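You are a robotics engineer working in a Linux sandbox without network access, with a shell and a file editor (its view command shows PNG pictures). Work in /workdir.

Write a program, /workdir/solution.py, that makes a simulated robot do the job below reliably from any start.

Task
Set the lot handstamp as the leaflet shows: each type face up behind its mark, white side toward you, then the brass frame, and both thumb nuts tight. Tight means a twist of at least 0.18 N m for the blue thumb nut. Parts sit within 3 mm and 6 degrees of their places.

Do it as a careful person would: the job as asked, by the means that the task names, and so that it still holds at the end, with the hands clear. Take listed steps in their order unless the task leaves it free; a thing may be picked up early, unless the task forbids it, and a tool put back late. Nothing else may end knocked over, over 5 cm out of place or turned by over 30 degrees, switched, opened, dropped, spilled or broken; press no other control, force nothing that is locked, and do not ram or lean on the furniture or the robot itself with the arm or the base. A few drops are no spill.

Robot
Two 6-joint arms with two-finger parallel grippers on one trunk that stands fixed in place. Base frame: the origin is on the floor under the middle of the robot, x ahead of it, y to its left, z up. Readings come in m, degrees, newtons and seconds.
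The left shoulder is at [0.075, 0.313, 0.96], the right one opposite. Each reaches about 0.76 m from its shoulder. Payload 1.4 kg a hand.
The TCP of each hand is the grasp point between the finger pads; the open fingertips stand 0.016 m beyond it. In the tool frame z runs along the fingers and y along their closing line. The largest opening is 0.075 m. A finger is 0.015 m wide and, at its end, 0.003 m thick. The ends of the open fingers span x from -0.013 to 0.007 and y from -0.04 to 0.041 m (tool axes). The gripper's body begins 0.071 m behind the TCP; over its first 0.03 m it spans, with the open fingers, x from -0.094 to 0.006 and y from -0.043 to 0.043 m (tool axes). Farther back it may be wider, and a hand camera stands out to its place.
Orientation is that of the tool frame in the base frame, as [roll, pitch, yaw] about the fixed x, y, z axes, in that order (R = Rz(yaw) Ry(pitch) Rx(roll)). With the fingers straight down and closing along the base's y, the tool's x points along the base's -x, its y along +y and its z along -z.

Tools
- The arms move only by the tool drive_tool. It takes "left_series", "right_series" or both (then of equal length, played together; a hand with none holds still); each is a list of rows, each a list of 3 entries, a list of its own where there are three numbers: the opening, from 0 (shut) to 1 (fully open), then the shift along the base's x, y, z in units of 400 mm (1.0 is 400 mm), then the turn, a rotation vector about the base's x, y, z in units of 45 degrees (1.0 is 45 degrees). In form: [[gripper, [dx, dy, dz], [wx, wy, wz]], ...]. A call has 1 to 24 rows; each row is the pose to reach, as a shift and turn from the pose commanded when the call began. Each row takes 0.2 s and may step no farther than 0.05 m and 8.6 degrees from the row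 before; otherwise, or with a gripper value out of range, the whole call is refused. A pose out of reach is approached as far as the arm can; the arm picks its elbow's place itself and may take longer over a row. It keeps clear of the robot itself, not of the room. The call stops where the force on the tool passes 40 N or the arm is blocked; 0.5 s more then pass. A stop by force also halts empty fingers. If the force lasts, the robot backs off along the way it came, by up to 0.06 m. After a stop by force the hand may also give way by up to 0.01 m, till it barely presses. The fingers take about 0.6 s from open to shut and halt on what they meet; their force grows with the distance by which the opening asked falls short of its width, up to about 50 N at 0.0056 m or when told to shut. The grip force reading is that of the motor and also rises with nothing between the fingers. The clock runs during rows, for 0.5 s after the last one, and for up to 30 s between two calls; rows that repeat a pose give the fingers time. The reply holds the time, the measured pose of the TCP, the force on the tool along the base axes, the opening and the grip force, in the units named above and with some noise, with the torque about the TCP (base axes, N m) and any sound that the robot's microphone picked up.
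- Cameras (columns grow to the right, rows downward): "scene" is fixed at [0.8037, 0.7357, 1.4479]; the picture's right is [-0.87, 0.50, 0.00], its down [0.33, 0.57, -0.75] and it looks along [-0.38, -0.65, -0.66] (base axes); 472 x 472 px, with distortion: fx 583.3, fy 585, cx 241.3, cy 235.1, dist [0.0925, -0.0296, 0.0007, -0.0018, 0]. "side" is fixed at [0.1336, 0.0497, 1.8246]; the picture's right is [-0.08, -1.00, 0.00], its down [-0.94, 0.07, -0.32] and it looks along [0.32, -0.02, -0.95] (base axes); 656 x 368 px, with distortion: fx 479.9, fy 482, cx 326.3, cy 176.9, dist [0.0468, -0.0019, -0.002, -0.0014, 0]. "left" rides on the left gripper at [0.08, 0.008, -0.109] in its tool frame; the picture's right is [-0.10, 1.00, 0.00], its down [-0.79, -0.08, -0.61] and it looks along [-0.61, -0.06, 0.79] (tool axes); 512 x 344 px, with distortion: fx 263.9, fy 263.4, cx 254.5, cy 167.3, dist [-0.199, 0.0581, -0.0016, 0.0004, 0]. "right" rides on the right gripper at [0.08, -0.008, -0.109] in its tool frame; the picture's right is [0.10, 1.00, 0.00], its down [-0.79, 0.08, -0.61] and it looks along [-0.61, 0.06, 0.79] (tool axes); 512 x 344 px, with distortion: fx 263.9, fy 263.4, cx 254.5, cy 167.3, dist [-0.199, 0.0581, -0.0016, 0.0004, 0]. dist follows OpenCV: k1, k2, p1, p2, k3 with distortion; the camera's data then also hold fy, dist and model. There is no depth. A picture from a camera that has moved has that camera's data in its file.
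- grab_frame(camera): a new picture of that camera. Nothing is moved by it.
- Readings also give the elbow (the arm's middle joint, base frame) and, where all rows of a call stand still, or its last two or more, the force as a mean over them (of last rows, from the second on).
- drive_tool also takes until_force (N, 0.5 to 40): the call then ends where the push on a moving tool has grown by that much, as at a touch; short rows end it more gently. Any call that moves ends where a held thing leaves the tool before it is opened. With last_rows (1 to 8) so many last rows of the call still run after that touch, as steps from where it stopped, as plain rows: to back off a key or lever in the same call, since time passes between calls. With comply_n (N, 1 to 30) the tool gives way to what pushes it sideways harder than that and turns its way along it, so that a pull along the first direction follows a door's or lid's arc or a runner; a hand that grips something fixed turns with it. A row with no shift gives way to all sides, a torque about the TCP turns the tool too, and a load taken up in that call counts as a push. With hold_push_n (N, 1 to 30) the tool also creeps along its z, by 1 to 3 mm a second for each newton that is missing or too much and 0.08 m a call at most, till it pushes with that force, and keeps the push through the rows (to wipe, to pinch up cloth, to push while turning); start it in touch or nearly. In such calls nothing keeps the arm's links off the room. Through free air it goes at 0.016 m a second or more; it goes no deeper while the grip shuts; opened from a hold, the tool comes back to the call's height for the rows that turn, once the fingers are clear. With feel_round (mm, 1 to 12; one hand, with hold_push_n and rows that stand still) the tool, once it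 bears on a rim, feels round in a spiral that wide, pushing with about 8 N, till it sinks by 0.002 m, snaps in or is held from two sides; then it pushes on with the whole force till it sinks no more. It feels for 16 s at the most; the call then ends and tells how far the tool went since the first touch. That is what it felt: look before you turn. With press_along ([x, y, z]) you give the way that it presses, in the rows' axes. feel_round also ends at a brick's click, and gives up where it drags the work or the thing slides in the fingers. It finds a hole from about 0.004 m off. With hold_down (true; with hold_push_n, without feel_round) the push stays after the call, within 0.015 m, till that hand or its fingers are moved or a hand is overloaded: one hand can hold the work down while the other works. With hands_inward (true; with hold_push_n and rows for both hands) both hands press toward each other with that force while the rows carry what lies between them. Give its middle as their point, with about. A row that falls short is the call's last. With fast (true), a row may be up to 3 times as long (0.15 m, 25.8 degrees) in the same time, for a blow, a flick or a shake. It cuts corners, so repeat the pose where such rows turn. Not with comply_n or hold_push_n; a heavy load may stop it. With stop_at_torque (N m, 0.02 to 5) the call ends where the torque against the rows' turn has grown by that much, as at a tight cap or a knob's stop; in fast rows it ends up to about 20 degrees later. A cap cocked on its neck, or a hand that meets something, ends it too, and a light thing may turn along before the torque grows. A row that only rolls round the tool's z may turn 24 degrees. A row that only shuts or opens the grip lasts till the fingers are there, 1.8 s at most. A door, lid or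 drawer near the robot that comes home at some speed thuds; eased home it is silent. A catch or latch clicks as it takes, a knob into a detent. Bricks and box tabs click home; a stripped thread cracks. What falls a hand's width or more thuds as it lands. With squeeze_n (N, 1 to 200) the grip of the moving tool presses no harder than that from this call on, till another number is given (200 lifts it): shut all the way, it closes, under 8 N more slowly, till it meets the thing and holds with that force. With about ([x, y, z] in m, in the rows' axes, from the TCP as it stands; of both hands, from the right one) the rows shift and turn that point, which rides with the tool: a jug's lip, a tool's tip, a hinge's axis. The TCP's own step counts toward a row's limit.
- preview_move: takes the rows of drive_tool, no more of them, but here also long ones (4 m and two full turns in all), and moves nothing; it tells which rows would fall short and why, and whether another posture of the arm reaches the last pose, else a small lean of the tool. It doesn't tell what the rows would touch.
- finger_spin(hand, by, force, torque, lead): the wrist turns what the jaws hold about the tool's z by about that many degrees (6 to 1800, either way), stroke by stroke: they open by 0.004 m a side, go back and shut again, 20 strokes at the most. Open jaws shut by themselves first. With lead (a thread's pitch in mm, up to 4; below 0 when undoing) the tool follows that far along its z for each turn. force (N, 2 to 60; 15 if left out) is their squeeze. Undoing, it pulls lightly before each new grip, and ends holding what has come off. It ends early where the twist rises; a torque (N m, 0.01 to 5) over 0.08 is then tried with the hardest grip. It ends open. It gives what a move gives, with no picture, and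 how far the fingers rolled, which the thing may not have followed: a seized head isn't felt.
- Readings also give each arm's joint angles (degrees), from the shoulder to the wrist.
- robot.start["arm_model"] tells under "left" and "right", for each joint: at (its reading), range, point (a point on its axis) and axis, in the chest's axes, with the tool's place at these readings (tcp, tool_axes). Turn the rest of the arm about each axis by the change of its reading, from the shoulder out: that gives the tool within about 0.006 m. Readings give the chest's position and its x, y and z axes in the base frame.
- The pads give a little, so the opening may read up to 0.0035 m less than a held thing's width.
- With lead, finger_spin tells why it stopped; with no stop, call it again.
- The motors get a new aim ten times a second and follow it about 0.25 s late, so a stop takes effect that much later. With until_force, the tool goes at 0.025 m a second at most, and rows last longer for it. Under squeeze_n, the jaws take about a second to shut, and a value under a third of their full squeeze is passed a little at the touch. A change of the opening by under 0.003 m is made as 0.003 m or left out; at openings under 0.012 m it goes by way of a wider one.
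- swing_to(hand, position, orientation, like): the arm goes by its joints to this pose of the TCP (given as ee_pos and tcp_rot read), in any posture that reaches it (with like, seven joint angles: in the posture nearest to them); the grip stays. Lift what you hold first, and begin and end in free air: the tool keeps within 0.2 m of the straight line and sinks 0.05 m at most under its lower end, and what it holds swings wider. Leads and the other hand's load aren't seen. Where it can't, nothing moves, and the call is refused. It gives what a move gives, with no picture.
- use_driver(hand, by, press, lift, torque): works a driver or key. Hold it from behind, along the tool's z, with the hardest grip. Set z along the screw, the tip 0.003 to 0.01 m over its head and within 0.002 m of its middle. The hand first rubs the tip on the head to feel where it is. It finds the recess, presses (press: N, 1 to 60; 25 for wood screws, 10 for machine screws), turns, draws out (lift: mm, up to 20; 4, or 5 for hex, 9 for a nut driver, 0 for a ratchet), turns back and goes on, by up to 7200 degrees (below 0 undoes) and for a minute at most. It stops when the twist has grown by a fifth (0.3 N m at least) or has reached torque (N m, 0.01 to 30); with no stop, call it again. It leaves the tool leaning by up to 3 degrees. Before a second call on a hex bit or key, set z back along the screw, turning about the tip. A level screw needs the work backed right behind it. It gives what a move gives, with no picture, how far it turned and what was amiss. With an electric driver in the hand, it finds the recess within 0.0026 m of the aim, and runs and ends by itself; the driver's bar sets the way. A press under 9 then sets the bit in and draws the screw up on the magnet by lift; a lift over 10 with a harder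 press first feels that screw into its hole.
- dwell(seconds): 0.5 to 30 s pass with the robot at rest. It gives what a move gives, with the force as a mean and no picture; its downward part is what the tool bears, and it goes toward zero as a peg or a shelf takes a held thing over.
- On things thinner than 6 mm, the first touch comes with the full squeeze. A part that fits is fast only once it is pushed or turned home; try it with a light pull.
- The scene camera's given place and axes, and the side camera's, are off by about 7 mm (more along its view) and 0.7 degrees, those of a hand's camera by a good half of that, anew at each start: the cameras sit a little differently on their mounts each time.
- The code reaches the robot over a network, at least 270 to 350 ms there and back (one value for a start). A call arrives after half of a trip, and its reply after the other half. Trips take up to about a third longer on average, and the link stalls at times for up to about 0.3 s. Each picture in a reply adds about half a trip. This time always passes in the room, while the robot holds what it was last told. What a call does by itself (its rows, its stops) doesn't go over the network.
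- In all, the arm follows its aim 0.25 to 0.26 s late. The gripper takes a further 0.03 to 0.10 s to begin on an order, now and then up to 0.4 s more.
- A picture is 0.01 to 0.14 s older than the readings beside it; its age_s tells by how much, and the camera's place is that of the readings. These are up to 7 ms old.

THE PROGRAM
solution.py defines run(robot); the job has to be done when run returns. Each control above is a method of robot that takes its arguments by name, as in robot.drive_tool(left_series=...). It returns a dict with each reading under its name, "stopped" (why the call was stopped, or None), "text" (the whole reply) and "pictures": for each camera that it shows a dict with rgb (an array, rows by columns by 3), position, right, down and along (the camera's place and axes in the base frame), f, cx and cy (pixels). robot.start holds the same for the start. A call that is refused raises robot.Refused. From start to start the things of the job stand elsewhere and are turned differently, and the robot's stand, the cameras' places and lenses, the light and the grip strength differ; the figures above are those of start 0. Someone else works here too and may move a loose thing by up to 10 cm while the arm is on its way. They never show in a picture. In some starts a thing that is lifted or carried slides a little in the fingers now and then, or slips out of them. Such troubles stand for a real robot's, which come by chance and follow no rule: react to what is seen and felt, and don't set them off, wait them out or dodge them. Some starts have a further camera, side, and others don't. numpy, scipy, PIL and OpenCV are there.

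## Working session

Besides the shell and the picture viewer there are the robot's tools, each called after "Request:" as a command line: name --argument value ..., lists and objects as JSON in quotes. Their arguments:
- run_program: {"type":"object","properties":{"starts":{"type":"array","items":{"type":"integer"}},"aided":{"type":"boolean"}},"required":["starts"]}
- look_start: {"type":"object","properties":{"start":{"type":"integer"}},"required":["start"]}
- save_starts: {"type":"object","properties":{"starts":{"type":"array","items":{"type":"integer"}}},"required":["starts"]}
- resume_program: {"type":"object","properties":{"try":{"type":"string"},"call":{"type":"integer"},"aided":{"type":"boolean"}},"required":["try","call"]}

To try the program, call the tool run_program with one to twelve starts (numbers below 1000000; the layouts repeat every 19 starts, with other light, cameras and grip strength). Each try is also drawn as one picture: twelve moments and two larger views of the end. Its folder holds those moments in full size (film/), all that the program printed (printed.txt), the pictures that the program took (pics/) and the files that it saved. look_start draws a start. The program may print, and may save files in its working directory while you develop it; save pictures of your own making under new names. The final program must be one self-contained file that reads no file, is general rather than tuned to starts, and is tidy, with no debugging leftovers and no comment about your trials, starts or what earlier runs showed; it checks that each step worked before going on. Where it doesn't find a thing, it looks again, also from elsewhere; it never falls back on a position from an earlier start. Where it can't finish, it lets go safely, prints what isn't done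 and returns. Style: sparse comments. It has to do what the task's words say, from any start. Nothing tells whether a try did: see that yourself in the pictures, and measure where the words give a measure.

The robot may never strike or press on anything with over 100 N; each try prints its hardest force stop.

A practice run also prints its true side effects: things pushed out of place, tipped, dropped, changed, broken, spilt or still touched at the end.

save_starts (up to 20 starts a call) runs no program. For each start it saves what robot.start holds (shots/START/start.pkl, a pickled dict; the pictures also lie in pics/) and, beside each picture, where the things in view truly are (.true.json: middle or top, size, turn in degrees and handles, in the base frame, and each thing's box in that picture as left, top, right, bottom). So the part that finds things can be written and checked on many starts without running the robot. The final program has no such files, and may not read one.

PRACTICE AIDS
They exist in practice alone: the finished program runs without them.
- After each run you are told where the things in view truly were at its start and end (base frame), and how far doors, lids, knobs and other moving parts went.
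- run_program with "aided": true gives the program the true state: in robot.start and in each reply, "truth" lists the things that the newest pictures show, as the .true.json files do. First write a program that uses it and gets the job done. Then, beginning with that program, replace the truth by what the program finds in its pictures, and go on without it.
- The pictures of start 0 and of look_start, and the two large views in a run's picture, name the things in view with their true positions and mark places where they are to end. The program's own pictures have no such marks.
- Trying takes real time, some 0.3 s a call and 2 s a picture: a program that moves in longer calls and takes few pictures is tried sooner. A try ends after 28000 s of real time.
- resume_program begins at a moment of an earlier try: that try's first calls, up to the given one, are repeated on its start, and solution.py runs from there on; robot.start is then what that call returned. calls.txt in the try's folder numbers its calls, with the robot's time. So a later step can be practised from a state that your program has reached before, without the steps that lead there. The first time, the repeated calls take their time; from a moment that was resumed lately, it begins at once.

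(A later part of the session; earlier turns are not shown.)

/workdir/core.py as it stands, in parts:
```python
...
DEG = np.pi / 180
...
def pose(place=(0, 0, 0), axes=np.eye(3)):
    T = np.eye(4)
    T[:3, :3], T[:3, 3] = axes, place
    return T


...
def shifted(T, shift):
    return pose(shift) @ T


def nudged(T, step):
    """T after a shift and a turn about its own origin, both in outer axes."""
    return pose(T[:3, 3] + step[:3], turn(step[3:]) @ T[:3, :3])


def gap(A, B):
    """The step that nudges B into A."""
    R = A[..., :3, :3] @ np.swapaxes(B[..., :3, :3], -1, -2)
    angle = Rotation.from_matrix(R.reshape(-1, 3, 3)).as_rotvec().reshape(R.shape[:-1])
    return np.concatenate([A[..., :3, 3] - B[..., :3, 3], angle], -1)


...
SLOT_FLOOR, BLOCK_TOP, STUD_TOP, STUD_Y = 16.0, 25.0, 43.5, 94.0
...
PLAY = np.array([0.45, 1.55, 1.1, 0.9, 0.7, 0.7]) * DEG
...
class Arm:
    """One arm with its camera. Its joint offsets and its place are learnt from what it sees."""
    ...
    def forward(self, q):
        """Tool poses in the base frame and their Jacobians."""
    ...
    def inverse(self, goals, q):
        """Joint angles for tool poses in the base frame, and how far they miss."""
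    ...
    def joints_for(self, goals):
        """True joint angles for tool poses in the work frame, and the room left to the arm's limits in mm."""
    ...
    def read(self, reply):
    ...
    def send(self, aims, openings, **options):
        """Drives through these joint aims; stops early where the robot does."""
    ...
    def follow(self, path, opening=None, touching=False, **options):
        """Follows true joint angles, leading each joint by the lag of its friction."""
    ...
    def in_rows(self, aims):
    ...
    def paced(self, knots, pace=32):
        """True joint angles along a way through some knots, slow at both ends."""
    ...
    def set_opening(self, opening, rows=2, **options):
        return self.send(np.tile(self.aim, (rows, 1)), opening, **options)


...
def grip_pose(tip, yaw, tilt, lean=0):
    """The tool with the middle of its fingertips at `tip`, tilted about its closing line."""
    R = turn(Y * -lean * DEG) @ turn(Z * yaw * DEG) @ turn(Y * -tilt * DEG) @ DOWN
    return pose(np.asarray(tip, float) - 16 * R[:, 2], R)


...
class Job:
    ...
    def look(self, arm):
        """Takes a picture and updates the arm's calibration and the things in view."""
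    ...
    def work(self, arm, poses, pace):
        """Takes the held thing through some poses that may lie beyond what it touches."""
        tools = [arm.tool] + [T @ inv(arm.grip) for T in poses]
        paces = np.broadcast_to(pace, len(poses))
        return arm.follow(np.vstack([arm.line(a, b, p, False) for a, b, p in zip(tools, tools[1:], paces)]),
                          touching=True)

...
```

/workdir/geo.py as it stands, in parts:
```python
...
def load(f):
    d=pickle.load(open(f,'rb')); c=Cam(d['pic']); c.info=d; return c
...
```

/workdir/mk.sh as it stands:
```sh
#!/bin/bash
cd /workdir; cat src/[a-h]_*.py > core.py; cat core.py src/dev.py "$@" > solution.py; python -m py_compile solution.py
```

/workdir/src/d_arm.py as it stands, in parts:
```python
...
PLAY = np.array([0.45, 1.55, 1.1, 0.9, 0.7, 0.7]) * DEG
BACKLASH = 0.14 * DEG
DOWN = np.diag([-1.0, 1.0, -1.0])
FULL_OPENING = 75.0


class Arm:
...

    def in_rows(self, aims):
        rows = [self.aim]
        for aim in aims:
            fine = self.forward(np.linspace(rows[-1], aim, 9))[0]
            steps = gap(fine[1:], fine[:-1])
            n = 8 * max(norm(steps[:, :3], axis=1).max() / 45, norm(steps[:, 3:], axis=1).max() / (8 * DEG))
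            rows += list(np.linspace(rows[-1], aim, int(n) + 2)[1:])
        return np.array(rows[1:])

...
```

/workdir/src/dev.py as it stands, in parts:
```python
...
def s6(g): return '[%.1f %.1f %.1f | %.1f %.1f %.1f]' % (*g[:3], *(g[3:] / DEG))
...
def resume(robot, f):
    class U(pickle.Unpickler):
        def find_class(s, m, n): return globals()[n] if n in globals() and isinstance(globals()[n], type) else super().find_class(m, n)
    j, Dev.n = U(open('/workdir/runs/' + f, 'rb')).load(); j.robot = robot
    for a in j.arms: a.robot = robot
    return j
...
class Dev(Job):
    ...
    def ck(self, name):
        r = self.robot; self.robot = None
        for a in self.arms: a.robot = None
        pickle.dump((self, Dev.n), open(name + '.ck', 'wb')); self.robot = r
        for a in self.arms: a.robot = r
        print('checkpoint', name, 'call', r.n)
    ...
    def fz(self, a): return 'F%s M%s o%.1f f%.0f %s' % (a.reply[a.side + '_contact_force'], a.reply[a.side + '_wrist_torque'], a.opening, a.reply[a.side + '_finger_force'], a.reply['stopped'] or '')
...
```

```bash
cd /workdir && cat > tmp/p2.py <<'E'
import pickle,sys,numpy as np
np.set_printoptions(precision=2,suppress=True,linewidth=200,sign=' ',floatmode='fixed')
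L,log=pickle.load(open(f'runs/{sys.argv[1]}/log.pkl','rb'))
D=np.pi/180
for l in L[int(sys.argv[2]):]:
    print(l['side'][0],len(l['path']),'T' if l['touching'] else ' ',(l['held'] or '-')[0],'want',np.clip((l['path'][-1]-l['r0'])/D,-9,9),'err',(l['r']-l['path'][-1])/D,'lag',(l['aim']-l['r'])/D)
E
python tmp/p2.py 013_start10 7
```

```text
r 9   - want [ 9.00  2.26 -0.69  0.54 -4.41 -9.00] err [ 0.02  0.07 -0.17  0.46 -0.29  0.21] lag [ 0.20  0.51 -0.43 -0.00 -0.32 -0.56]
r 9   - want [ 6.99  9.00 -9.00  1.27  9.00  9.00] err [-0.01  0.02 -0.10  0.10 -0.44 -0.26] lag [ 0.23  0.56 -0.50  0.26  0.51  0.62]
r 20   - want [-9.00  9.00 -9.00  9.00 -9.00 -9.00] err [-0.30 -0.35  0.39 -0.24 -0.15 -0.01] lag [ 0.03  0.91 -0.99  0.59 -0.41 -0.31]
r 3   - want [-0.08  1.68  3.24 -4.55  0.60 -0.29] err [ 0.08 -0.08  0.05 -0.25 -0.01 -0.13] lag [-0.16  0.72  0.45 -0.26  0.34 -0.23]
r 3   - want [-0.13  1.69  1.71 -3.26  0.04  0.03] err [-0.12 -0.30  0.11 -0.27 -0.04 -0.07] lag [-0.13  0.88  0.34 -0.29  0.21 -0.08]
r 2   - want [ 0.14  0.29 -0.11  0.27  0.02  0.07] err [ 0.09 -0.28  0.19 -0.18 -0.08 -0.04] lag [-0.01  0.88 -0.48  0.54  0.27  0.13]
r 2   - want [-0.08  0.28 -0.19  0.18  0.08  0.04] err [-0.09  0.12 -0.62  0.55 -0.08 -0.12] lag [-0.05  0.48 -0.02 -0.19  0.24  0.30]
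r 4   f want [-0.02 -3.73 -3.32  7.05 -0.05 -0.02] err [ 0.08  1.66  0.76 -0.68 -0.08  0.04] lag [-0.12 -2.60 -1.22  0.88  0.29  0.04]
r 15   f want [ 9.00 -0.57 -6.38  5.73  1.06  9.00] err [ 0.07  0.58  0.42 -0.70 -0.84  0.03] lag [-0.28 -0.79 -0.25  0.43  1.08 -0.35]
r 2   f want [-0.06 -0.63  3.37 -3.51  0.74  0.15] err [ 0.08  0.67  0.49 -0.54 -0.60 -0.03] lag [-0.30 -2.62 -0.21  0.53  1.17  0.32]
r 2   f want [-0.08 -0.61 -0.49  0.54  0.57  0.03] err [ 0.06  0.35  0.01  0.20 -0.43 -0.05] lag [-0.28 -2.58 -0.94  0.80  1.19  0.38]
r 2   f want [-0.06 -0.32 -0.01 -0.20  0.42  0.05] err [ 0.05  0.17 -0.21 -0.27 -0.41 -0.03] lag [-0.28 -2.42 -0.72  0.39  1.24  0.39]
r 6 T f want [ 0.15  1.46  0.11 -1.10  0.81  0.38] err [ 0.09 -0.49  0.05 -0.44 -0.51 -0.13] lag [ 0.02 -0.27 -0.40  0.44  1.44  0.53]
r 14 T f want [ 0.07  1.39 -1.19  0.99  0.69 -0.19] err [-0.06 -0.73  0.03  0.08 -0.14  0.09] lag [-0.02  0.04 -1.03  0.86  1.01 -0.23]
r 14 T f want [ 0.01  1.97 -2.22  1.48  0.41 -0.10] err [ 0.13 -0.87  0.30  0.12 -0.07  0.12] lag [-0.09  0.27 -1.23  0.80  0.89 -0.10]
r 14 T f want [-0.01  2.30 -2.91  1.71  0.54  0.04] err [ 0.18 -0.56 -0.36  0.68 -0.27  0.13] lag [-0.04 -0.08 -0.58  0.24  0.99  0.01]
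r 12 T f want [ 0.25  2.23  1.18 -2.44  0.74  0.35] err [ 0.15 -2.38 -0.58  1.56 -0.30 -0.16] lag [ 0.09  1.70  0.75 -1.50  1.21  0.44]
r 4   - want [-0.08 -2.54 -5.30  7.91  0.00 -0.00] err [-0.09 -1.70  0.47  0.02  0.17 -0.18] lag [ 0.10 -0.53 -1.44  0.94  0.37  0.20]
r 12   - want [-9.00 -9.00  9.00 -9.00 -3.26  9.00] err [ 0.20 -0.61 -0.17  0.44  0.37  0.28] lag [-0.34  0.84 -0.87  0.49 -0.31 -0.59]
r 3   - want [-0.44  3.27  1.41 -4.07 -0.47 -0.02] err [ 0.03 -0.31 -0.08  0.10  0.44 -0.10] lag [-0.31  0.72  0.17  0.03 -0.37 -0.26]
r 2   - want [-0.02  0.31  0.08 -0.09 -0.43  0.11] err [-0.07 -0.26 -0.15 -0.05  0.29 -0.00] lag [-0.16  0.66  0.20  0.05 -0.31  0.08]
r 3   - want [ 0.20  2.71  0.99 -3.23 -0.25 -0.97] err [ 0.12 -0.29 -0.42  0.40  0.05  0.19] lag [-0.01  0.71  0.47 -0.35 -0.09 -0.56]
r 2   - want [-0.11  0.29  0.42 -0.39 -0.05 -0.19] err [-0.10 -0.19 -0.37  0.26  0.04 -0.12] lag [-0.07  0.59  0.50 -0.30 -0.05 -0.24]
r 2   - want [ 0.11  0.18  0.37 -0.26 -0.03  0.12] err [ 0.12 -0.08 -0.05 -0.20  0.12 -0.09] lag [-0.03  0.48  0.22  0.16 -0.15  0.23]
r 4   n want [-0.07 -5.12 -2.00  7.03  0.00 -0.03] err [-0.04  0.02 -0.79  1.17 -0.02  0.02] lag [-0.00 -1.18 -0.09 -0.27  0.00  0.09]
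r 16   n want [ 7.15  1.09 -7.10  6.47  0.16  9.00] err [ 0.04 -0.26 -0.28  0.46  0.27  0.23] lag [-0.16  0.64 -0.36  0.01  0.19 -0.58]
r 2   n want [-0.08  1.11  2.68 -4.12 -0.31 -0.17] err [ 0.04 -0.72 -0.40 -0.17  0.06 -0.09] lag [-0.24  1.15  0.86 -0.40 -0.16 -0.28]
r 2   n want [-0.04  0.72  0.40  0.17 -0.04  0.09] err [ 0.03 -0.67  0.26 -0.17  0.11  0.01] lag [-0.26  1.34  0.27  0.41 -0.14  0.02]
r 2   n want [-0.03  0.66 -0.26  0.17 -0.10 -0.01] err [ 0.03 -0.48  0.04  0.01  0.14  0.01] lag [-0.26  1.38 -0.61  0.32 -0.16 -0.03]
```

```bash
cd /workdir && cat > src/x4.py <<'E'
def main(robot):
    j = Dev(robot); a = j.arms[1]; a.base = pose((-428, 0, -722))
    a.follow(a.paced(np.array([a.joints, a.joints_for(grip_pose((-30, -94, 110), 45, 0))[0]])), 30)
    R = []
    def go(tag, aims):
        a.send(np.atleast_2d(aims), 30); R.append((tag, a.aim.copy(), a.reading.copy(), a.reply['clock'], a.reply['right_contact_force']))
    def dw(tag, s):
        a.read(robot.dwell(seconds=s)); R.append((tag, a.aim.copy(), a.reading.copy(), a.reply['clock'], a.reply['right_contact_force']))
    q0 = a.aim.copy()
    for k in range(4): dw('creep', 2)
    for i in range(6):
        st = (0.15, 0.3, 0.3, 0.3, 0.2, 0.2)[i] * DEG
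        for n in list(range(1, 7)) + list(range(5, -7, -1)) + list(range(-5, 1)):
            go('j%d' % i, q0 + np.eye(6)[i] * st * n)
    rng = np.random.default_rng(1)
    for k in range(12):
        q = q0 + rng.normal(0, 0.7, 6) * DEG
        amp = np.repeat(np.linspace(1.1, 0.2, 11) * (-1) ** np.arange(11), 2)
        go('dither', np.vstack([q + amp[:, None] * PLAY * (1, 1, -1, 1, 1, 1), q]))
        dw('after', 2)
    pickle.dump(R, open('R.pkl', 'wb'))
E
./mk.sh src/x4.py
```

```text
(no output)
```

Request:
run_program --starts '[10]'

```text
start 10: the program ran to its end; ended at 260 s after 173 calls; force stops 0; side effects: none; picture: runs/014_start10/film.png
truly, at the start (base frame, m): figure nine type middle [0.383, 0.305, 0.74], turned -90.0 degrees; figure two type middle [0.383, 0.217, 0.74], turned -90.0 degrees; letter l type middle [0.383, 0.173, 0.74], turned -90.0 degrees; figure three type middle [0.445, 0.261, 0.74], turned -90.0 degrees; figure seven type middle [0.445, 0.217, 0.74], turned -90.0 degrees; figure four type middle [0.445, 0.173, 0.74], turned -90.0 degrees; letter t type middle [0.383, -0.261, 0.74], turned -90.0 degrees; letter o type middle [0.383, -0.305, 0.74], turned -90.0 degrees; brass clamp frame middle [0.543, -0.213, 0.738], turned -90.0 degrees; blue thumb nut middle [0.448, -0.176, 0.728], turned 29.0 degrees; blue thumb nut middle [0.453, -0.265, 0.728], turned -90.0 degrees; letter f type middle [0.383, -0.173, 0.74], turned -90.0 degrees; stamp leaflet middle [0.56, 0.118, 0.867], turned -90.0 degrees; letter e type middle [0.383, 0.261, 0.74], turned -90.0 degrees; figure one type middle [0.383, -0.217, 0.74], turned -90.0 degrees; figure five type middle [0.445, 0.305, 0.74], turned -90.0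 degrees
truly, at the end (base frame, m): figure nine type middle [0.383, 0.305, 0.74], turned -90.0 degrees; figure two type middle [0.383, 0.217, 0.74], turned -90.0 degrees; letter l type middle [0.383, 0.173, 0.74], turned -90.0 degrees; figure three type middle [0.445, 0.261, 0.74], turned -90.0 degrees; figure seven type middle [0.445, 0.217, 0.74], turned -90.0 degrees; figure four type middle [0.445, 0.173, 0.74], turned -90.0 degrees; letter t type middle [0.383, -0.261, 0.74], turned -90.0 degrees; letter o type middle [0.383, -0.305, 0.74], turned -90.0 degrees; brass clamp frame middle [0.543, -0.213, 0.738], turned -90.0 degrees; blue thumb nut middle [0.448, -0.176, 0.728], turned 29.0 degrees; blue thumb nut middle [0.453, -0.265, 0.728], turned -90.0 degrees; letter f type middle [0.383, -0.173, 0.74], turned -90.0 degrees; handstamp block middle [0.428, 0.0, 0.744], turned -90.0 degrees; figure one type middle [0.383, -0.217, 0.74], turned -90.0 degrees; stamp board middle [0.494, 0.0, 0.722], turned -90.0 degrees; stamp leaflet middle [0.56, 0.118, 0.867], turned -90.0 degrees
```

```bash
cd /workdir && python - <<'E'
import pickle,numpy as np,cv2
np.set_printoptions(precision=2,suppress=True,linewidth=200,sign=' ',floatmode='fixed')
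R=pickle.load(open('runs/014_start10/R.pkl','rb')); D=np.pi/180
q0=R[0][1]
for r in R:
    if r[0] in('creep','dither','after'): print(r[0],(r[2]-r[1])/D,round(r[3],1))
for i in range(6):
    S=[r for r in R if r[0]=='j%d'%i]
    print('j',i); print(np.array([(r[1]-q0)[i]/D for r in S])); print(np.array([(r[2]-q0)[i]/D for r in S]))
    print('  others ptp',np.ptp([r[2] for r in S],axis=0)/D)
E
```

```text
creep [-0.28 -0.42  0.01  0.62 -0.25  0.40] 5.3
creep [-0.28 -0.37 -0.08  0.65 -0.25  0.39] 8.1
creep [-0.28 -0.34 -0.15  0.70 -0.25  0.40] 10.9
creep [-0.29 -0.39 -0.08  0.58 -0.27  0.39] 13.7
dither [ 0.06  0.14  0.14 -0.09  0.12  0.16] 166.4
after [ 0.06  0.16  0.08 -0.05  0.12  0.17] 169.2
dither [ 0.14  0.12  0.06 -0.10  0.10  0.06] 174.7
after [ 0.14  0.12  0.06 -0.10  0.10  0.06] 177.5
dither [ 0.14  0.09  0.00 -0.14  0.07  0.01] 182.9
after [ 0.06  0.14 -0.04 -0.13 -0.03  0.02] 185.7
dither [-0.02 -0.04  0.44 -0.29  0.08 -0.10] 191.1
after [ 0.08  0.04  0.33 -0.17  0.10 -0.10] 193.9
dither [ 0.03  0.08  0.05  0.20 -0.04 -0.05] 199.3
after [ 0.01  0.03  0.10  0.10 -0.06 -0.06] 202.1
dither [ 0.01  0.12  0.06 -0.10 -0.03 -0.20] 207.5
after [ 0.01  0.10  0.10 -0.11 -0.03 -0.19] 210.3
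dither [ 0.06  0.11  0.65 -0.40  0.11  0.05] 215.7
after [ 0.07  0.11  0.61 -0.38  0.11  0.06] 218.6
dither [-0.04 -0.12  0.11  0.13 -0.14 -0.06] 224.0
after [-0.05 -0.10  0.08  0.14 -0.14 -0.07] 226.8
dither [-0.02  0.16  0.03  0.09 -0.06 -0.08] 232.2
after [-0.02  0.21 -0.06  0.13 -0.06 -0.08] 235.0
dither [-0.02  0.35 -0.12  0.23  0.04 -0.01] 240.4
after [-0.02  0.38 -0.18  0.26  0.04 -0.01] 243.3
dither [-0.04  0.17 -0.16 -0.08  0.08 -0.00] 248.7
after [-0.01  0.16 -0.10 -0.11 -0.02 -0.07] 251.5
dither [-0.07  0.00  0.03  0.03  0.09 -0.13] 256.9
after [ 0.02  0.06 -0.01  0.11  0.12 -0.13] 259.7
j 0
[ 0.15  0.30  0.45  0.60  0.75  0.90  0.75  0.60  0.45  0.30  0.15  0.00 -0.15 -0.30 -0.45 -0.60 -0.75 -0.90 -0.75 -0.60 -0.45 -0.30 -0.15  0.00]
[-0.22  0.08  0.17  0.35  0.47  0.52  0.50  0.39  0.35  0.22  0.18  0.13  0.01 -0.21 -0.26 -0.39 -0.56 -0.72 -0.66 -0.65 -0.59 -0.45 -0.39 -0.33]
  others ptp [ 1.24  0.16  0.45  0.82  0.18  0.47]
j 1
[ 0.30  0.60  0.90  1.20  1.50  1.80  1.50  1.20  0.90  0.60  0.30  0.00 -0.30 -0.60 -0.90 -1.20 -1.50 -1.80 -1.50 -1.20 -0.90 -0.60 -0.30  0.00]
[-0.26  0.07  0.22  0.64  0.63  1.15  1.10  1.13  1.08  1.07  1.06  1.11  0.60  0.14  0.07 -0.65 -0.73 -0.70 -0.72 -0.72 -0.65 -0.73 -0.63 -0.58]
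  others ptp [ 0.25  1.88  0.26  0.59  0.15  0.16]
j 2
[ 0.30  0.60  0.90  1.20  1.50  1.80  1.50  1.20  0.90  0.60  0.30  0.00 -0.30 -0.60 -0.90 -1.20 -1.50 -1.80 -1.50 -1.20 -0.90 -0.60 -0.30  0.00]
[ 0.28  0.89  1.17  1.15  1.64  1.67  1.64  1.57  1.02  1.00  0.81  0.53  0.17 -0.23 -1.07 -1.10 -1.16 -1.09 -1.10 -1.05 -0.90 -0.55  0.21  0.17]
  others ptp [ 0.18  0.50  2.83  0.79  0.18  0.13]
j 3
[ 0.30  0.60  0.90  1.20  1.50  1.80  1.50  1.20  0.90  0.60  0.30  0.00 -0.30 -0.60 -0.90 -1.20 -1.50 -1.80 -1.50 -1.20 -0.90 -0.60 -0.30  0.00]
[-0.13 -0.07  0.63  0.85  0.85  1.44  1.30  1.30  1.03  0.71  0.84  0.40 -0.16 -0.23 -0.73 -1.14 -1.17 -1.71 -1.63 -1.71 -1.24 -1.21 -0.52 -0.56]
  others ptp [ 0.17  0.16  0.37  3.14  0.13  0.12]
j 4
[ 0.20  0.40  0.60  0.80  1.00  1.20  1.00  0.80  0.60  0.40  0.20  0.00 -0.20 -0.40 -0.60 -0.80 -1.00 -1.20 -1.00 -0.80 -0.60 -0.40 -0.20  0.00]
[ 0.03  0.01  0.01  0.59  0.66  0.66  0.68  0.68  0.56  0.56  0.32  0.41  0.17  0.17  0.17 -0.49 -0.49 -0.63 -0.61 -0.61 -0.51 -0.51 -0.29 -0.39]
  others ptp [ 0.24  0.15  0.24  0.53  1.31  0.18]
j 5
[ 0.20  0.40  0.60  0.80  1.00  1.20  1.00  0.80  0.60  0.40  0.20  0.00 -0.20 -0.40 -0.60 -0.80 -1.00 -1.20 -1.00 -0.80 -0.60 -0.40 -0.20  0.00]
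[ 0.04  0.04  0.25  0.31  0.31  0.97  0.92  0.86  0.85  0.80  0.62  0.62  0.01  0.01  0.00 -0.52 -0.59 -0.63 -0.63 -0.66 -0.67 -0.65 -0.48 -0.46]
  others ptp [ 0.22  0.12  0.19  0.30  0.30  1.64]
```

```bash
cd /workdir && cat > src/x5.py <<'E'
def main(robot):
    j = resume(robot, '013_start10/hover.ck'); a = j.arms[1]; b = j.frame; goal = j.block.T @ pose((0, 0, BLOCK_TOP))
    j.work(a, [shifted(goal, Z * 17)], 2); print('down', s6(gap(b.T, goal)), j.fz(a)); j.look(a)
    for k in range(3):
        a.set_opening(0, 4, hold_push_n=6, feel_round=4); print(a.reply['text']); print('felt', s6(gap(b.T, goal)), j.fz(a)); j.look(a)
        if gap(b.T, goal)[2] < 5: break
E
./mk.sh src/x5.py
```

```text
(no output)
```

Request:
resume_program --try "013_start10" --call 37

```text
start 10: the program ran to its end; ended at 115 s after 8 calls; force stops 0; side effects: ls frame is still touched; picture: runs/015_start10/film.png
truly, at the start (base frame, m): figure nine type middle [0.383, 0.305, 0.74], turned -90.0 degrees; figure two type middle [0.383, 0.217, 0.74], turned -90.0 degrees; letter l type middle [0.383, 0.173, 0.74], turned -90.0 degrees; figure three type middle [0.445, 0.261, 0.74], turned -90.0 degrees; figure seven type middle [0.445, 0.217, 0.74], turned -90.0 degrees; figure four type middle [0.445, 0.173, 0.74], turned -90.0 degrees; letter t type middle [0.383, -0.261, 0.74], turned -90.0 degrees; letter o type middle [0.383, -0.305, 0.74], turned -90.0 degrees; brass clamp frame middle [0.543, -0.213, 0.738], turned -90.0 degrees; blue thumb nut middle [0.448, -0.176, 0.728], turned 29.0 degrees; blue thumb nut middle [0.453, -0.265, 0.728], turned -90.0 degrees; letter f type middle [0.383, -0.173, 0.74], turned -90.0 degrees; stamp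 leaflet middle [0.56, 0.118, 0.867], turned -90.0 degrees; letter e type middle [0.383, 0.261, 0.74], turned -90.0 degrees; figure one type middle [0.383, -0.217, 0.74], turned -90.0 degrees; figure five type middle [0.445, 0.305, 0.74], turned -90.0 degrees
truly, at the end (base frame, m): figure nine type middle [0.383, 0.305, 0.74], turned -90.0 degrees; figure two type middle [0.383, 0.217, 0.74], turned -90.0 degrees; letter l type middle [0.383, 0.173, 0.74], turned -90.0 degrees; figure three type middle [0.445, 0.261, 0.74], turned -90.0 degrees; figure seven type middle [0.445, 0.217, 0.74], turned -90.0 degrees; figure four type middle [0.445, 0.173, 0.74], turned -90.0 degrees; letter t type middle [0.383, -0.261, 0.74], turned -90.0 degrees; letter o type middle [0.383, -0.305, 0.74], turned -90.0 degrees; brass clamp frame middle [0.432, 0.004, 0.77], turned -90.0 degrees; blue thumb nut middle [0.448, -0.176, 0.728], turned 29.0 degrees; blue thumb nut middle [0.453, -0.265, 0.728], turned -90.0 degrees; handstamp block middle [0.428, 0.0, 0.744], turned -90.0 degrees; stamp board middle [0.494, 0.0, 0.722], turned -90.0 degrees; stamp leaflet middle [0.561, 0.119, 0.867], turned -90.0 degrees; letter f type middle [0.383, -0.173, 0.74], turned -90.0 degrees; figure one type middle [0.383, -0.217, 0.74], turned -90.0 degrees
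truly, parts that move: packing carton right flap turns from -90 (shut) to 60 (open) degrees: 5 at the start, 5 to 5 on the way, 5 at the end; packing carton front flap turns from -90 (shut) to 60 (open) degrees: 6 at the start, 6 to 6 on the way, 6 at the end; packing carton left flap turns from -90 (shut) to 60 (open) degrees: 7 at the start, 7 to 7 on the way, 7 at the end
t axes: [[1.0, 0.0, 0.0001], [0.0, 1.0, 0.0], [-0.0001, 0.0, 1.0]]
felt [4.7 4.2 16.4 | 0.3 -1.5 -0.3] F[1.3, 1.8, 4.4] M[-0.02, 0.04, 0.03] o39.8 f54 
  k015 r t79 0.61 [-0.6 -1.6 1.6 | -0.3 0.2 0.0] block:52/146 frame:72/198 held [4.0 2.1 44.1 | 0.5 -1.3 -0.3]
clock: 96.5
left_ee_pos: [0.2358, 0.4781, 0.951]
left_tcp_rot: [179.6, 1.8, -177.9]
left_contact_force: [1.0, 0.4, -0.1]
left_mean force: [0.4, 0.19, 0.07]
left_wrist_torque: [0.02, -0.01, 0.0]
left_opening: 0.0751
left_finger_force: 0.0
left_joint angles: [-39.7, 1.4, 0.0, 109.5, 67.4, 89.2, -37.6]
left_elbow: [0.08, 0.317, 1.2239]
right_ee_pos: [0.4286, 0.0105, 0.7858]
right_tcp_rot: [-177.9, 1.3, -93.1]
right_contact_force: [-0.7, 0.2, 3.7]
right_mean force: [-0.64, -0.25, 2.76]
right_wrist_torque: [-0.03, 0.09, 0.08]
right_opening: 0.0398
right_finger_force: 54.2
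right_joint angles: [43.9, 63.3, 0.0, 52.3, 62.0, 90.6, -43.0]
right_elbow: [0.2439, -0.1231, 1.079]
right joints allow a turn about the tool's z of: [160.0, -70.0]
the right tool went since the first touch: [0.0001, 0.0003, -0.0001]
chest position: [-0.0003, -0.0001, 0.9597]
chest axes: [[1.0, 0.0, 0.0001], [0.0, 1.0, 0.0], [-0.0001, 0.0, 1.0]]
felt [5.3 3.2 18.3 | 0.3 -1.4 -0.6] F[-0.7, 0.2, 3.7] M[-0.03, 0.09, 0.08] o39.8 f54 
  k016 r t96 0.61 [-1.3 -0.1 0.5 | -0.1 0.2 0.1] block:41/117 frame:75/205 held [3.8 3.0 43.8 | 0.6 -1.2 -0.4]
clock: 114.3
left_ee_pos: [0.2356, 0.478, 0.9511]
left_tcp_rot: [179.6, 1.8, -177.9]
left_contact_force: [0.6, 0.2, -0.1]
left_mean force: [0.34, 0.15, 0.0]
left_wrist_torque: [-0.01, -0.03, 0.01]
left_opening: 0.0751
left_finger_force: 0.0
left_joint angles: [-39.7, 1.4, 0.0, 109.5, 67.4, 89.2, -37.7]
left_elbow: [0.08, 0.317, 1.2239]
right_ee_pos: [0.4275, 0.0119, 0.7858]
right_tcp_rot: [-177.2, 1.6, -93.0]
right_contact_force: [0.0, 0.7, 3.4]
right_mean force: [-0.46, -0.22, 2.71]
right_wrist_torque: [-0.11, 0.04, 0.03]
right_opening: 0.0398
right_finger_force: 53.8
right_joint angles: [44.2, 62.4, 0.0, 54.0, 60.5, 91.0, -42.8]
right_elbow: [0.242, -0.1229, 1.0821]
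right joints allow a turn about the tool's z of: [160.0, -70.0]
the right tool went since the first touch: [0.0, 0.0003, -0.0001]
chest position: [-0.0003, -0.0001, 0.9597]
chest axes: [[1.0, 0.0, 0.0001], [0.0, 1.0, 0.0], [-0.0001, 0.0, 1.0]]
felt [3.8 5.3 18.3 | 1.0 -2.1 -0.3] F[0.0, 0.7, 3.4] M[-0.11, 0.04, 0.03] o39.8 f54 
  k017 r t114 0.63 [0.5 -2.3 1.2 | -0.3 0.0 -0.1] block:53/147 frame:69/233 held [4.0 2.7 44.9 | 0.3 -2.0 -0.4]
```

```bash
cd /workdir && cat > tmp/k2.py <<'E'
import sys; sys.path.insert(0,'/workdir')
from core import *
import pickle,types
np.set_printoptions(precision=2,suppress=True,linewidth=200,sign=' ',floatmode='fixed')
rb=types.SimpleNamespace(start=pickle.load(open('shots/10/start.pkl','rb')))
A={s:Arm(rb,s) for s in('left','right')}
data=[]
for run in ('010_start10','012_start10','013_start10'):
    L,log=pickle.load(open(f'runs/{run}/log.pkl','rb'))
    for l in L:
        a=A[l['side']]
        for k,kw,o in log:
            if k!='drive_tool' or l['side']+'_series' not in kw: continue
            a.read(o)
            if np.abs(a.reading-l['r']).max()<1e-6:
                J=a.forward(a.reading)[1].copy(); J[:3]/=1000
                w=np.r_[o[l['side']+'_contact_force'],o[l['side']+'_wrist_torque']]
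                data.append((-(J.T@w),(l['aim']-l['r'])/DEG,l['side']=='left')); break
tau=np.array([d[0] for d in data]); lag=np.array([d[1] for d in data]); left=np.array([d[2] for d in data])
print(len(data))
for m in (left,~left):
  for i in range(6):
    p=np.polyfit(lag[m,i],tau[m,i],1); print(i,p,'resid',np.std(tau[m,i]-np.polyval(p,lag[m,i])).round(3),'lag sd',lag[m,i].std().round(2))
E
python tmp/k2.py
```

```text
104
0 [ 0.44 -0.05] resid 0.215 lag sd 0.27
1 [ 0.09  0.07] resid 0.409 lag sd 0.69
2 [ 0.46 -0.01] resid 0.314 lag sd 0.74
3 [-0.20 -0.09] resid 0.27 lag sd 0.67
4 [-0.11  0.03] resid 0.112 lag sd 0.35
5 [ 0.05 -0.02] resid 0.044 lag sd 0.38
0 [ 0.18 -0.01] resid 0.26 lag sd 0.21
1 [ 0.55 -0.38] resid 0.762 lag sd 1.0
2 [ 0.71 -0.24] resid 0.443 lag sd 0.67
3 [-0.11 -0.11] resid 0.388 lag sd 0.49
4 [ 0.09  0.02] resid 0.107 lag sd 0.55
5 [ 0.06 -0.01] resid 0.063 lag sd 0.37
```

```bash
cd /workdir && cat > src/x5.py <<'E'
def tx(a): return [l for l in a.reply['text'].split('\n') if not any(k in l for k in ('_ee_pos', '_tcp_rot', 'contact_force', 'wrist_torque', '_opening', 'finger_force', 'joint angles', '_elbow', 'chest', 'clock', 'left_mean', 'joints allow'))]
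def main(robot):
    j = resume(robot, '013_start10/nut.ck'); a = j.arms[1]; b = j.nuts[0]; goal = j.block.T @ pose((0, -STUD_Y, STUD_TOP))
    j.work(a, [shifted(goal, Z * -2)], 2); print('down', s6(gap(b.T, goal)), j.fz(a)); j.look(a)
    for k in range(2):
        a.set_opening(0, 4, hold_push_n=4, feel_round=4); print(tx(a)); print('felt', s6(gap(b.T, goal)), j.fz(a)); j.look(a)
        if gap(b.T, goal)[2] < -2.5: break
    j.ck('felt')
    for k in range(3):
        a.read(robot.finger_spin(hand='right', by=360, force=15, lead=1)); print(tx(a)); print('spun', s6(gap(b.T, goal)), j.fz(a)); j.look(a)
E
./mk.sh src/x5.py
```

```text
(no output)
```

Request:
resume_program --try "013_start10" --call 68

```text
start 10: the program ran to its end; ended at 211 s after 10 calls; force stops 0; side effects: none; picture: runs/016_start10/film.png
truly, at the start (base frame, m): figure nine type middle [0.383, 0.305, 0.74], turned -90.0 degrees; figure two type middle [0.383, 0.217, 0.74], turned -90.0 degrees; letter l type middle [0.383, 0.173, 0.74], turned -90.0 degrees; figure three type middle [0.445, 0.261, 0.74], turned -90.0 degrees; figure seven type middle [0.445, 0.217, 0.74], turned -90.0 degrees; figure four type middle [0.445, 0.173, 0.74], turned -90.0 degrees; letter t type middle [0.383, -0.261, 0.74], turned -90.0 degrees; letter o type middle [0.383, -0.305, 0.74], turned -90.0 degrees; brass clamp frame middle [0.543, -0.213, 0.738], turned -90.0 degrees; blue thumb nut middle [0.448, -0.176, 0.728], turned 29.0 degrees; blue thumb nut middle [0.453, -0.265, 0.728], turned -90.0 degrees; letter f type middle [0.383, -0.173, 0.74], turned -90.0 degrees; stamp leaflet middle [0.56, 0.118, 0.867], turned -90.0 degrees; letter e type middle [0.383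, 0.261, 0.74], turned -90.0 degrees; figure one type middle [0.383, -0.217, 0.74], turned -90.0 degrees; figure five type middle [0.445, 0.305, 0.74], turned -90.0 degrees
truly, at the end (base frame, m): figure nine type middle [0.383, 0.305, 0.74], turned -90.0 degrees; figure two type middle [0.383, 0.217, 0.74], turned -90.0 degrees; letter l type middle [0.383, 0.173, 0.74], turned -90.0 degrees; figure three type middle [0.445, 0.261, 0.74], turned -90.0 degrees; figure seven type middle [0.445, 0.217, 0.74], turned -90.0 degrees; figure four type middle [0.445, 0.173, 0.74], turned -90.0 degrees; letter t type middle [0.383, -0.261, 0.74], turned -90.0 degrees; letter o type middle [0.383, -0.305, 0.74], turned -90.0 degrees; brass clamp frame middle [0.474, 0.002, 0.733], turned -90.0 degrees; blue thumb nut middle [0.445, -0.085, 0.754], turned -162.0 degrees; blue thumb nut middle [0.453, -0.265, 0.728], turned -90.0 degrees; handstamp block middle [0.428, 0.0, 0.744], turned -90.0 degrees; letter f type middle [0.383, -0.173, 0.74], turned -90.0 degrees; stamp board middle [0.494, 0.0, 0.722], turned -90.0 degrees; figure one type middle [0.383, -0.217, 0.74], turned -90.0 degrees; paper strip middle [0.665, -0.117, 0.711], its own corners [[0.645, -0.112, 0.71], [0.682, -0.127, 0.71], [0.685, -0.122, 0.71], [0.648, -0.107, 0.71]], 100% lying open
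down [4.3 2.2 -0.1 | 0.4 -0.8 0.0] F[-0.4, -0.9, 0.8] M[0.02, 0.02, 0.04] o25.8 f21 
  k026 r t112 0.63 [-0.0 -0.8 0.4 | -0.1 0.1 -0.1] block:84/316 0:80/32 held [4.5 -92.4 43.3 | 0.3 0.2 0.0]
['right_mean force: [-0.13, -0.13, 4.82]', 'the right tool went since the first touch: [-0.0011, -0.0008, -0.0003]']
felt [2.8 2.7 -2.9 | -0.9 2.0 -0.7] F[-1.7, -1.9, 5.9] M[-0.02, 0.01, 0.02] o25.8 f21 
  k027 r t131 0.63 [0.5 -2.2 0.6 | -0.2 0.1 -0.2] block:80/310 0:96/34 held [3.2 -93.5 40.6 | -1.1 3.3 -0.9]
checkpoint felt call 4
['right_mean force: [-0.25, -0.21, 0.3]', 'fingers rolled: 144.0', 'strokes: 2', 'stopped: the grip shut on nothing']
spun [20.4 -0.4 -9.4 | 0.5 2.2 -22.0] F[-0.8, -0.4, -0.5] M[0.0, 0.01, 0.04] o0.7 f0 the grip shut on nothing
  k028 r t203 0.58 [-0.1 -0.1 -0.4 | -0.1 0.0 -0.0] block:88/276 0:2/31 held [20.1 -94.5 33.7 | 0.4 2.2 -22.0]
['right_mean force: [-0.5, -0.01, 0.13]', 'fingers rolled: 0.0', 'strokes: 0', 'stopped: the jaws are shut, and hold nothing']
spun [20.2 -0.6 -9.9 | 0.4 2.2 -22.0] F[-0.5, 0.1, -0.5] M[-0.01, 0.01, -0.03] o0.7 f0 the jaws are shut, and hold nothing
  k029 r t207 0.57 [0.0 0.0 0.0 | -0.0 -0.0 0.0] block:89/275 0:7/30 held [20.0 -94.5 33.6 | 0.4 2.2 -22.0]
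['right_mean force: [-0.29, 0.09, 0.11]', 'fingers rolled: 0.0', 'strokes: 0', 'stopped: the jaws are shut, and hold nothing']
spun [20.2 -0.5 -10.0 | 0.4 2.1 -22.0] F[-0.3, 0.0, -0.5] M[-0.02, 0.0, 0.01] o0.7 f0 the jaws are shut, and hold nothing
  k030 r t211 0.58 [-0.1 0.0 -0.0 | -0.0 -0.0 -0.0] block:89/275 0:3/30 held [19.9 -94.5 33.5 | 0.4 2.2 -22.0]
```

```bash
cd /workdir && cat > src/x4.py <<'E'
def main(robot):
    j = Dev(robot); a = j.arms[1]; a.base = pose((-428, 0, -722))
    a.follow(a.paced(np.array([a.joints, a.joints_for(grip_pose((-30, -94, 110), 45, 0))[0]])), 30)
    R = []
    def go(tag, aims, o=30):
        a.send(np.atleast_2d(aims), o); R.append((tag, a.aim.copy(), a.reading.copy(), a.reply['clock'], a.reply.get('right_mean force', a.reply['right_contact_force']), a.reply['right_wrist_torque']))
    q0 = a.aim.copy()
    rng = np.random.default_rng(1)
    S = np.array((1, 1, -1, 1, 1, 1))
    pats = {'A': (2, 1.0, 0.4, 11), 'B': (1, 2.0, 0.5, 22), 'C': (1, 1.4, 0.6, 22), 'D': (1, 1.5, 0.6, 10), 'E': (1, 1.0, 0.6, 22), 'F': (2, 0.75, 0.5, 11)}
    for name, (rep, a0, a1, n) in pats.items():
        for k in range(16):
            q = q0 + rng.normal(0, 0.6, 6) * DEG
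            amp = np.repeat(np.linspace(a0, a1, n) * (-1) ** np.arange(n), rep)
            go(name, np.vstack([q + amp[:, None] * PLAY * S, q]))
    a.follow(a.paced(np.array([a.joints, a.joints_for(grip_pose((-125, -94, 60), 45, 0))[0], a.joints_for(grip_pose((-125, -94, -5), 45, 0))[0]])), 0)
    T = a.forward(a.aim)[0]
    for dz in (20, 40, 55):
        for k in range(10):
            q = a.inverse(nudged(T, np.r_[rng.normal(0, dz / 10, 2), -dz, rng.normal(0, 1.5, 3) * DEG]), a.aim)[0]
            go('press', np.vstack([a.in_rows(q[None]), q, q, q]), 0)
    q = a.inverse(shifted(T, Z * 60), a.aim)[0]; go('up', a.in_rows(q[None]), 0)
    pickle.dump(R, open('R.pkl', 'wb'))
E
./mk.sh src/x4.py
```

```text
(no output)
```

Request:
run_program --starts '[10]'

```text
start 10: the program ran to its end; ended at 538 s after 129 calls; force stops 0; side effects: none; picture: runs/017_start10/film.png
truly, at the start (base frame, m): figure nine type middle [0.383, 0.305, 0.74], turned -90.0 degrees; figure two type middle [0.383, 0.217, 0.74], turned -90.0 degrees; letter l type middle [0.383, 0.173, 0.74], turned -90.0 degrees; figure three type middle [0.445, 0.261, 0.74], turned -90.0 degrees; figure seven type middle [0.445, 0.217, 0.74], turned -90.0 degrees; figure four type middle [0.445, 0.173, 0.74], turned -90.0 degrees; letter t type middle [0.383, -0.261, 0.74], turned -90.0 degrees; letter o type middle [0.383, -0.305, 0.74], turned -90.0 degrees; brass clamp frame middle [0.543, -0.213, 0.738], turned -90.0 degrees; blue thumb nut middle [0.448, -0.176, 0.728], turned 29.0 degrees; blue thumb nut middle [0.453, -0.265, 0.728], turned -90.0 degrees; letter f type middle [0.383, -0.173, 0.74], turned -90.0 degrees; stamp leaflet middle [0.56, 0.118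, 0.867], turned -90.0 degrees; letter e type middle [0.383, 0.261, 0.74], turned -90.0 degrees; figure one type middle [0.383, -0.217, 0.74], turned -90.0 degrees; figure five type middle [0.445, 0.305, 0.74], turned -90.0 degrees
truly, at the end (base frame, m): figure nine type middle [0.383, 0.305, 0.74], turned -90.0 degrees; figure two type middle [0.383, 0.217, 0.74], turned -90.0 degrees; letter l type middle [0.383, 0.173, 0.74], turned -90.0 degrees; figure three type middle [0.445, 0.261, 0.74], turned -90.0 degrees; figure seven type middle [0.445, 0.217, 0.74], turned -90.0 degrees; figure four type middle [0.445, 0.173, 0.74], turned -90.0 degrees; letter t type middle [0.383, -0.261, 0.74], turned -90.0 degrees; letter o type middle [0.383, -0.305, 0.74], turned -90.0 degrees; brass clamp frame middle [0.543, -0.213, 0.738], turned -90.0 degrees; blue thumb nut middle [0.448, -0.176, 0.728], turned 29.0 degrees; blue thumb nut middle [0.453, -0.265, 0.728], turned -90.0 degrees; letter f type middle [0.383, -0.173, 0.74], turned -90.0 degrees; figure one type middle [0.383, -0.217, 0.74], turned -90.0 degrees; handstamp block middle [0.428, 0.0, 0.744], turned -90.0 degrees; stamp board middle [0.494, 0.0, 0.722], turned -90.0 degrees; stamp leaflet middle [0.56, 0.118, 0.867], turned -90.0 degrees
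```

```bash
cd /workdir && cat > tmp/k3.py <<'E'
import sys; sys.path.insert(0,'/workdir')
from core import *
import pickle,types
np.set_printoptions(precision=2,suppress=True,linewidth=200,sign=' ',floatmode='fixed')
rb=types.SimpleNamespace(start=pickle.load(open('shots/10/start.pkl','rb')))
a=Arm(rb,'right')
R=pickle.load(open(f'runs/{sys.argv[1]}/R.pkl','rb'))
for t in sorted(set(r[0] for r in R)-{'press','up'}):
    S=[r for r in R if r[0]==t]
    e=np.array([(r[2]-r[1])/DEG for r in S]); c=np.array([gap(a.forward(r[2])[0],a.forward(r[1])[0]) for r in S])*[1,1,1,57,57,57]
    print(t,'mean',e.mean(0),'sd',e.std(0),'cart sd',c.std(0))
S=[r for r in R if r[0]=='press']
if S:
  tau=[];lag=[]
  for r in S:
    J=a.forward(r[2])[1].copy(); J[:3]/=1000
    tau.append(-J.T@np.r_[r[4],r[5]]); lag.append((r[1]-r[2])/DEG)
  tau=np.array(tau);lag=np.array(lag)
  for i in range(6):
    p=np.polyfit(lag[:,i],tau[:,i],1); print(i,p,'kp',(p[0]*57.3).round(0),'resid',np.std(tau[:,i]-np.polyval(p,lag[:,i])).round(3),'lag sd',lag[:,i].std().round(2))
  for r in S[::4]: print(np.array(r[4]),a.forward(r[2])[0][:3,3],(r[1]-r[2])/DEG)
E
python tmp/k3.py 017_start10
```

```text
A mean [ 0.02  0.06  0.09 -0.09  0.03 -0.07] sd [ 0.06  0.13  0.19  0.14  0.10  0.09] cart sd [ 0.76  0.57  0.70  0.11  0.14  0.06]
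B mean [ 0.00  0.07  0.12 -0.00 -0.03 -0.06] sd [ 0.07  0.09  0.11  0.13  0.05  0.11] cart sd [ 0.66  0.47  0.58  0.12  0.14  0.15]
C mean [ 0.04  0.06  0.21 -0.17 -0.02 -0.05] sd [ 0.09  0.12  0.15  0.19  0.08  0.11] cart sd [ 0.52  0.71  0.54  0.12  0.11  0.16]
D mean [ 0.04  0.10  0.16 -0.17 -0.05 -0.06] sd [ 0.05  0.11  0.12  0.11  0.05  0.11] cart sd [ 0.57  0.32  0.56  0.06  0.10  0.12]
E mean [ 0.03  0.07  0.23 -0.17  0.02 -0.04] sd [ 0.07  0.12  0.14  0.12  0.06  0.12] cart sd [ 0.51  0.53  0.70  0.08  0.12  0.14]
F mean [ 0.05  0.10  0.07 -0.08  0.06  0.03] sd [ 0.06  0.10  0.16  0.17  0.09  0.07] cart sd [ 0.54  0.54  0.72  0.12  0.12  0.07]
0 [ 0.77 -0.10] kp 44.0 resid 0.202 lag sd 0.37
1 [ 1.48 -0.46] kp 85.0 resid 0.596 lag sd 1.74
2 [ 1.27  0.24] kp 73.0 resid 0.354 lag sd 0.81
3 [ 0.13 -0.17] kp 8.0 resid 0.237 lag sd 3.42
4 [ 0.14  0.11] kp 8.0 resid 0.128 lag sd 0.85
5 [ 0.06 -0.01] kp 4.0 resid 0.045 lag sd 0.65
[ 0.11 -0.26 13.32] [299.70 -94.30 725.10] [ 0.09  2.76  0.84 -2.47 -0.31 -0.42]
[  0.20   0.72  13.61] [300.00 -94.50 725.20] [-0.20  2.34  1.34 -4.19 -1.67 -0.20]
[  0.90   0.66  12.62] [301.10 -95.10 725.40] [-0.19  2.36  1.30 -3.95 -1.68 -0.36]
[  0.26   0.32  24.56] [300.20 -94.30 723.90] [ 0.17  4.97  2.36 -8.11 -0.21 -0.62]
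[-0.47  0.49 26.97] [299.00 -94.30 723.70] [ 0.17  5.27  2.41 -8.00 -0.50  0.24]
[-0.45 -0.45 30.80] [299.80 -93.00 722.70] [  0.39   6.77   2.39 -11.09  -0.77   1.03]
[-0.80  1.82 31.95] [299.70 -95.90 721.80] [ -0.24   6.82   2.96 -10.54   0.12   0.67]
[  0.56   0.85  31.36] [297.80 -94.50 722.10] [  0.03   6.83   2.64 -11.05  -1.77  -0.68]
```

```bash
cd /workdir && python - <<'E'
p='src/d_arm.py'; s=open(p).read()
s=s.replace('''BACKLASH = 0.14 * DEG
''','''BACKLASH = 0.14 * DEG
STIFFNESS = np.array([80, 80, 80, 10, 10, 10]) * 1000.0
TREMBLE = PLAY * (1, 1, -1, 1, 1, 1)
''')
s=s.replace('''    def in_rows(self, aims):''','''    def pushing(self, q, force):
        """How far the aims must lie beyond these joint angles for the tool to push with a force."""
        force = np.asarray(force, float) @ self.base[:3, :3]
        return (force[..., None, :] @ self.forward(q)[1][..., :3, :])[..., 0, :] / STIFFNESS

    def tremble(self, tools, forces=(0, 0, 0), strength=1.0, fade=8):
        """Goes through tool poses, one to a row, with a tremor that frees the joints of their friction."""
        forces = np.broadcast_to(forces, (len(tools), 3))
        rows = np.minimum(np.arange(len(tools) + fade + 1), len(tools) - 1)
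        q = self.inverse(inv(self.base) @ np.array(tools), self.joints)[0]
        aims = (q - self.offsets - self.slack + self.sag + self.pushing(q, forces))[rows]
        sizes = np.r_[np.full(len(tools), strength), np.linspace(strength, 0.55, fade), 0]
        return self.send(aims + (sizes * (-1) ** np.arange(len(rows)))[:, None] * TREMBLE, self.asked)

    def poise(self, goal, within=0.6, tries=4):
        """Brings the tool to rest at a pose in free air, as closely as the readings can tell."""
        for _ in range(tries):
            self.tremble([goal] * 2, strength=1.3)
            miss = gap(goal, self.tool)
            self.sag += 0.6 * (self.inverse(inv(self.base) @ goal, self.joints)[0] - self.joints)
            if norm(miss[:3] * (1, 1, 0.5)) < within:
                break
        return miss

    def in_rows(self, aims):''')
open(p,'w').write(s)
E
cat >> src/dev.py <<'E'
def tx(a): return [l for l in a.reply['text'].split('\n') if not any(k in l for k in ('_ee_pos', '_tcp_rot', 'contact_force', 'wrist_torque', '_opening', 'finger_force', 'joint angles', '_elbow', 'chest', 'clock', 'left_mean', 'joints allow'))]
E
cat > src/x5.py <<'E'
def main(robot):
    j = resume(robot, '013_start10/nut.ck'); a = j.arms[1]; b = j.nuts[0]; goal = j.block.T @ pose((0, -STUD_Y, STUD_TOP)); j.quiet = True
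    at = lambda x, y, z: shifted(goal, (x, y, z)) @ inv(a.grip)
    for k in range(2):
        print('poise', s6(a.poise(at(0, 0, 8)))); j.look(a); print('hover', s6(gap(b.T, goal)))
    for x, y in [(0, 0), (1, 0), (-1, 0), (0, 1), (0, -1), (1, 1), (-1, -1), (1, -1), (-1, 1), (0, 0), (2, 0), (-2, 0), (0, 2), (0, -2)]:
        a.poise(at(x, y, 5)); h = s6(gap(b.T, goal))
        a.tremble([at(x, y, z) for z in np.linspace(5, -6, 12)]); print((x, y), h, '->', s6(gap(b.T, goal)), j.fz(a))
        if gap(b.T, goal)[2] < -2.5: j.look(a); print('    seen', s6(gap(b.T, goal)))
        a.tremble([at(x, y, z) for z in np.linspace(-3, 7, 5)], fade=0)
E
./mk.sh src/x5.py
```

```text
(no output)
```

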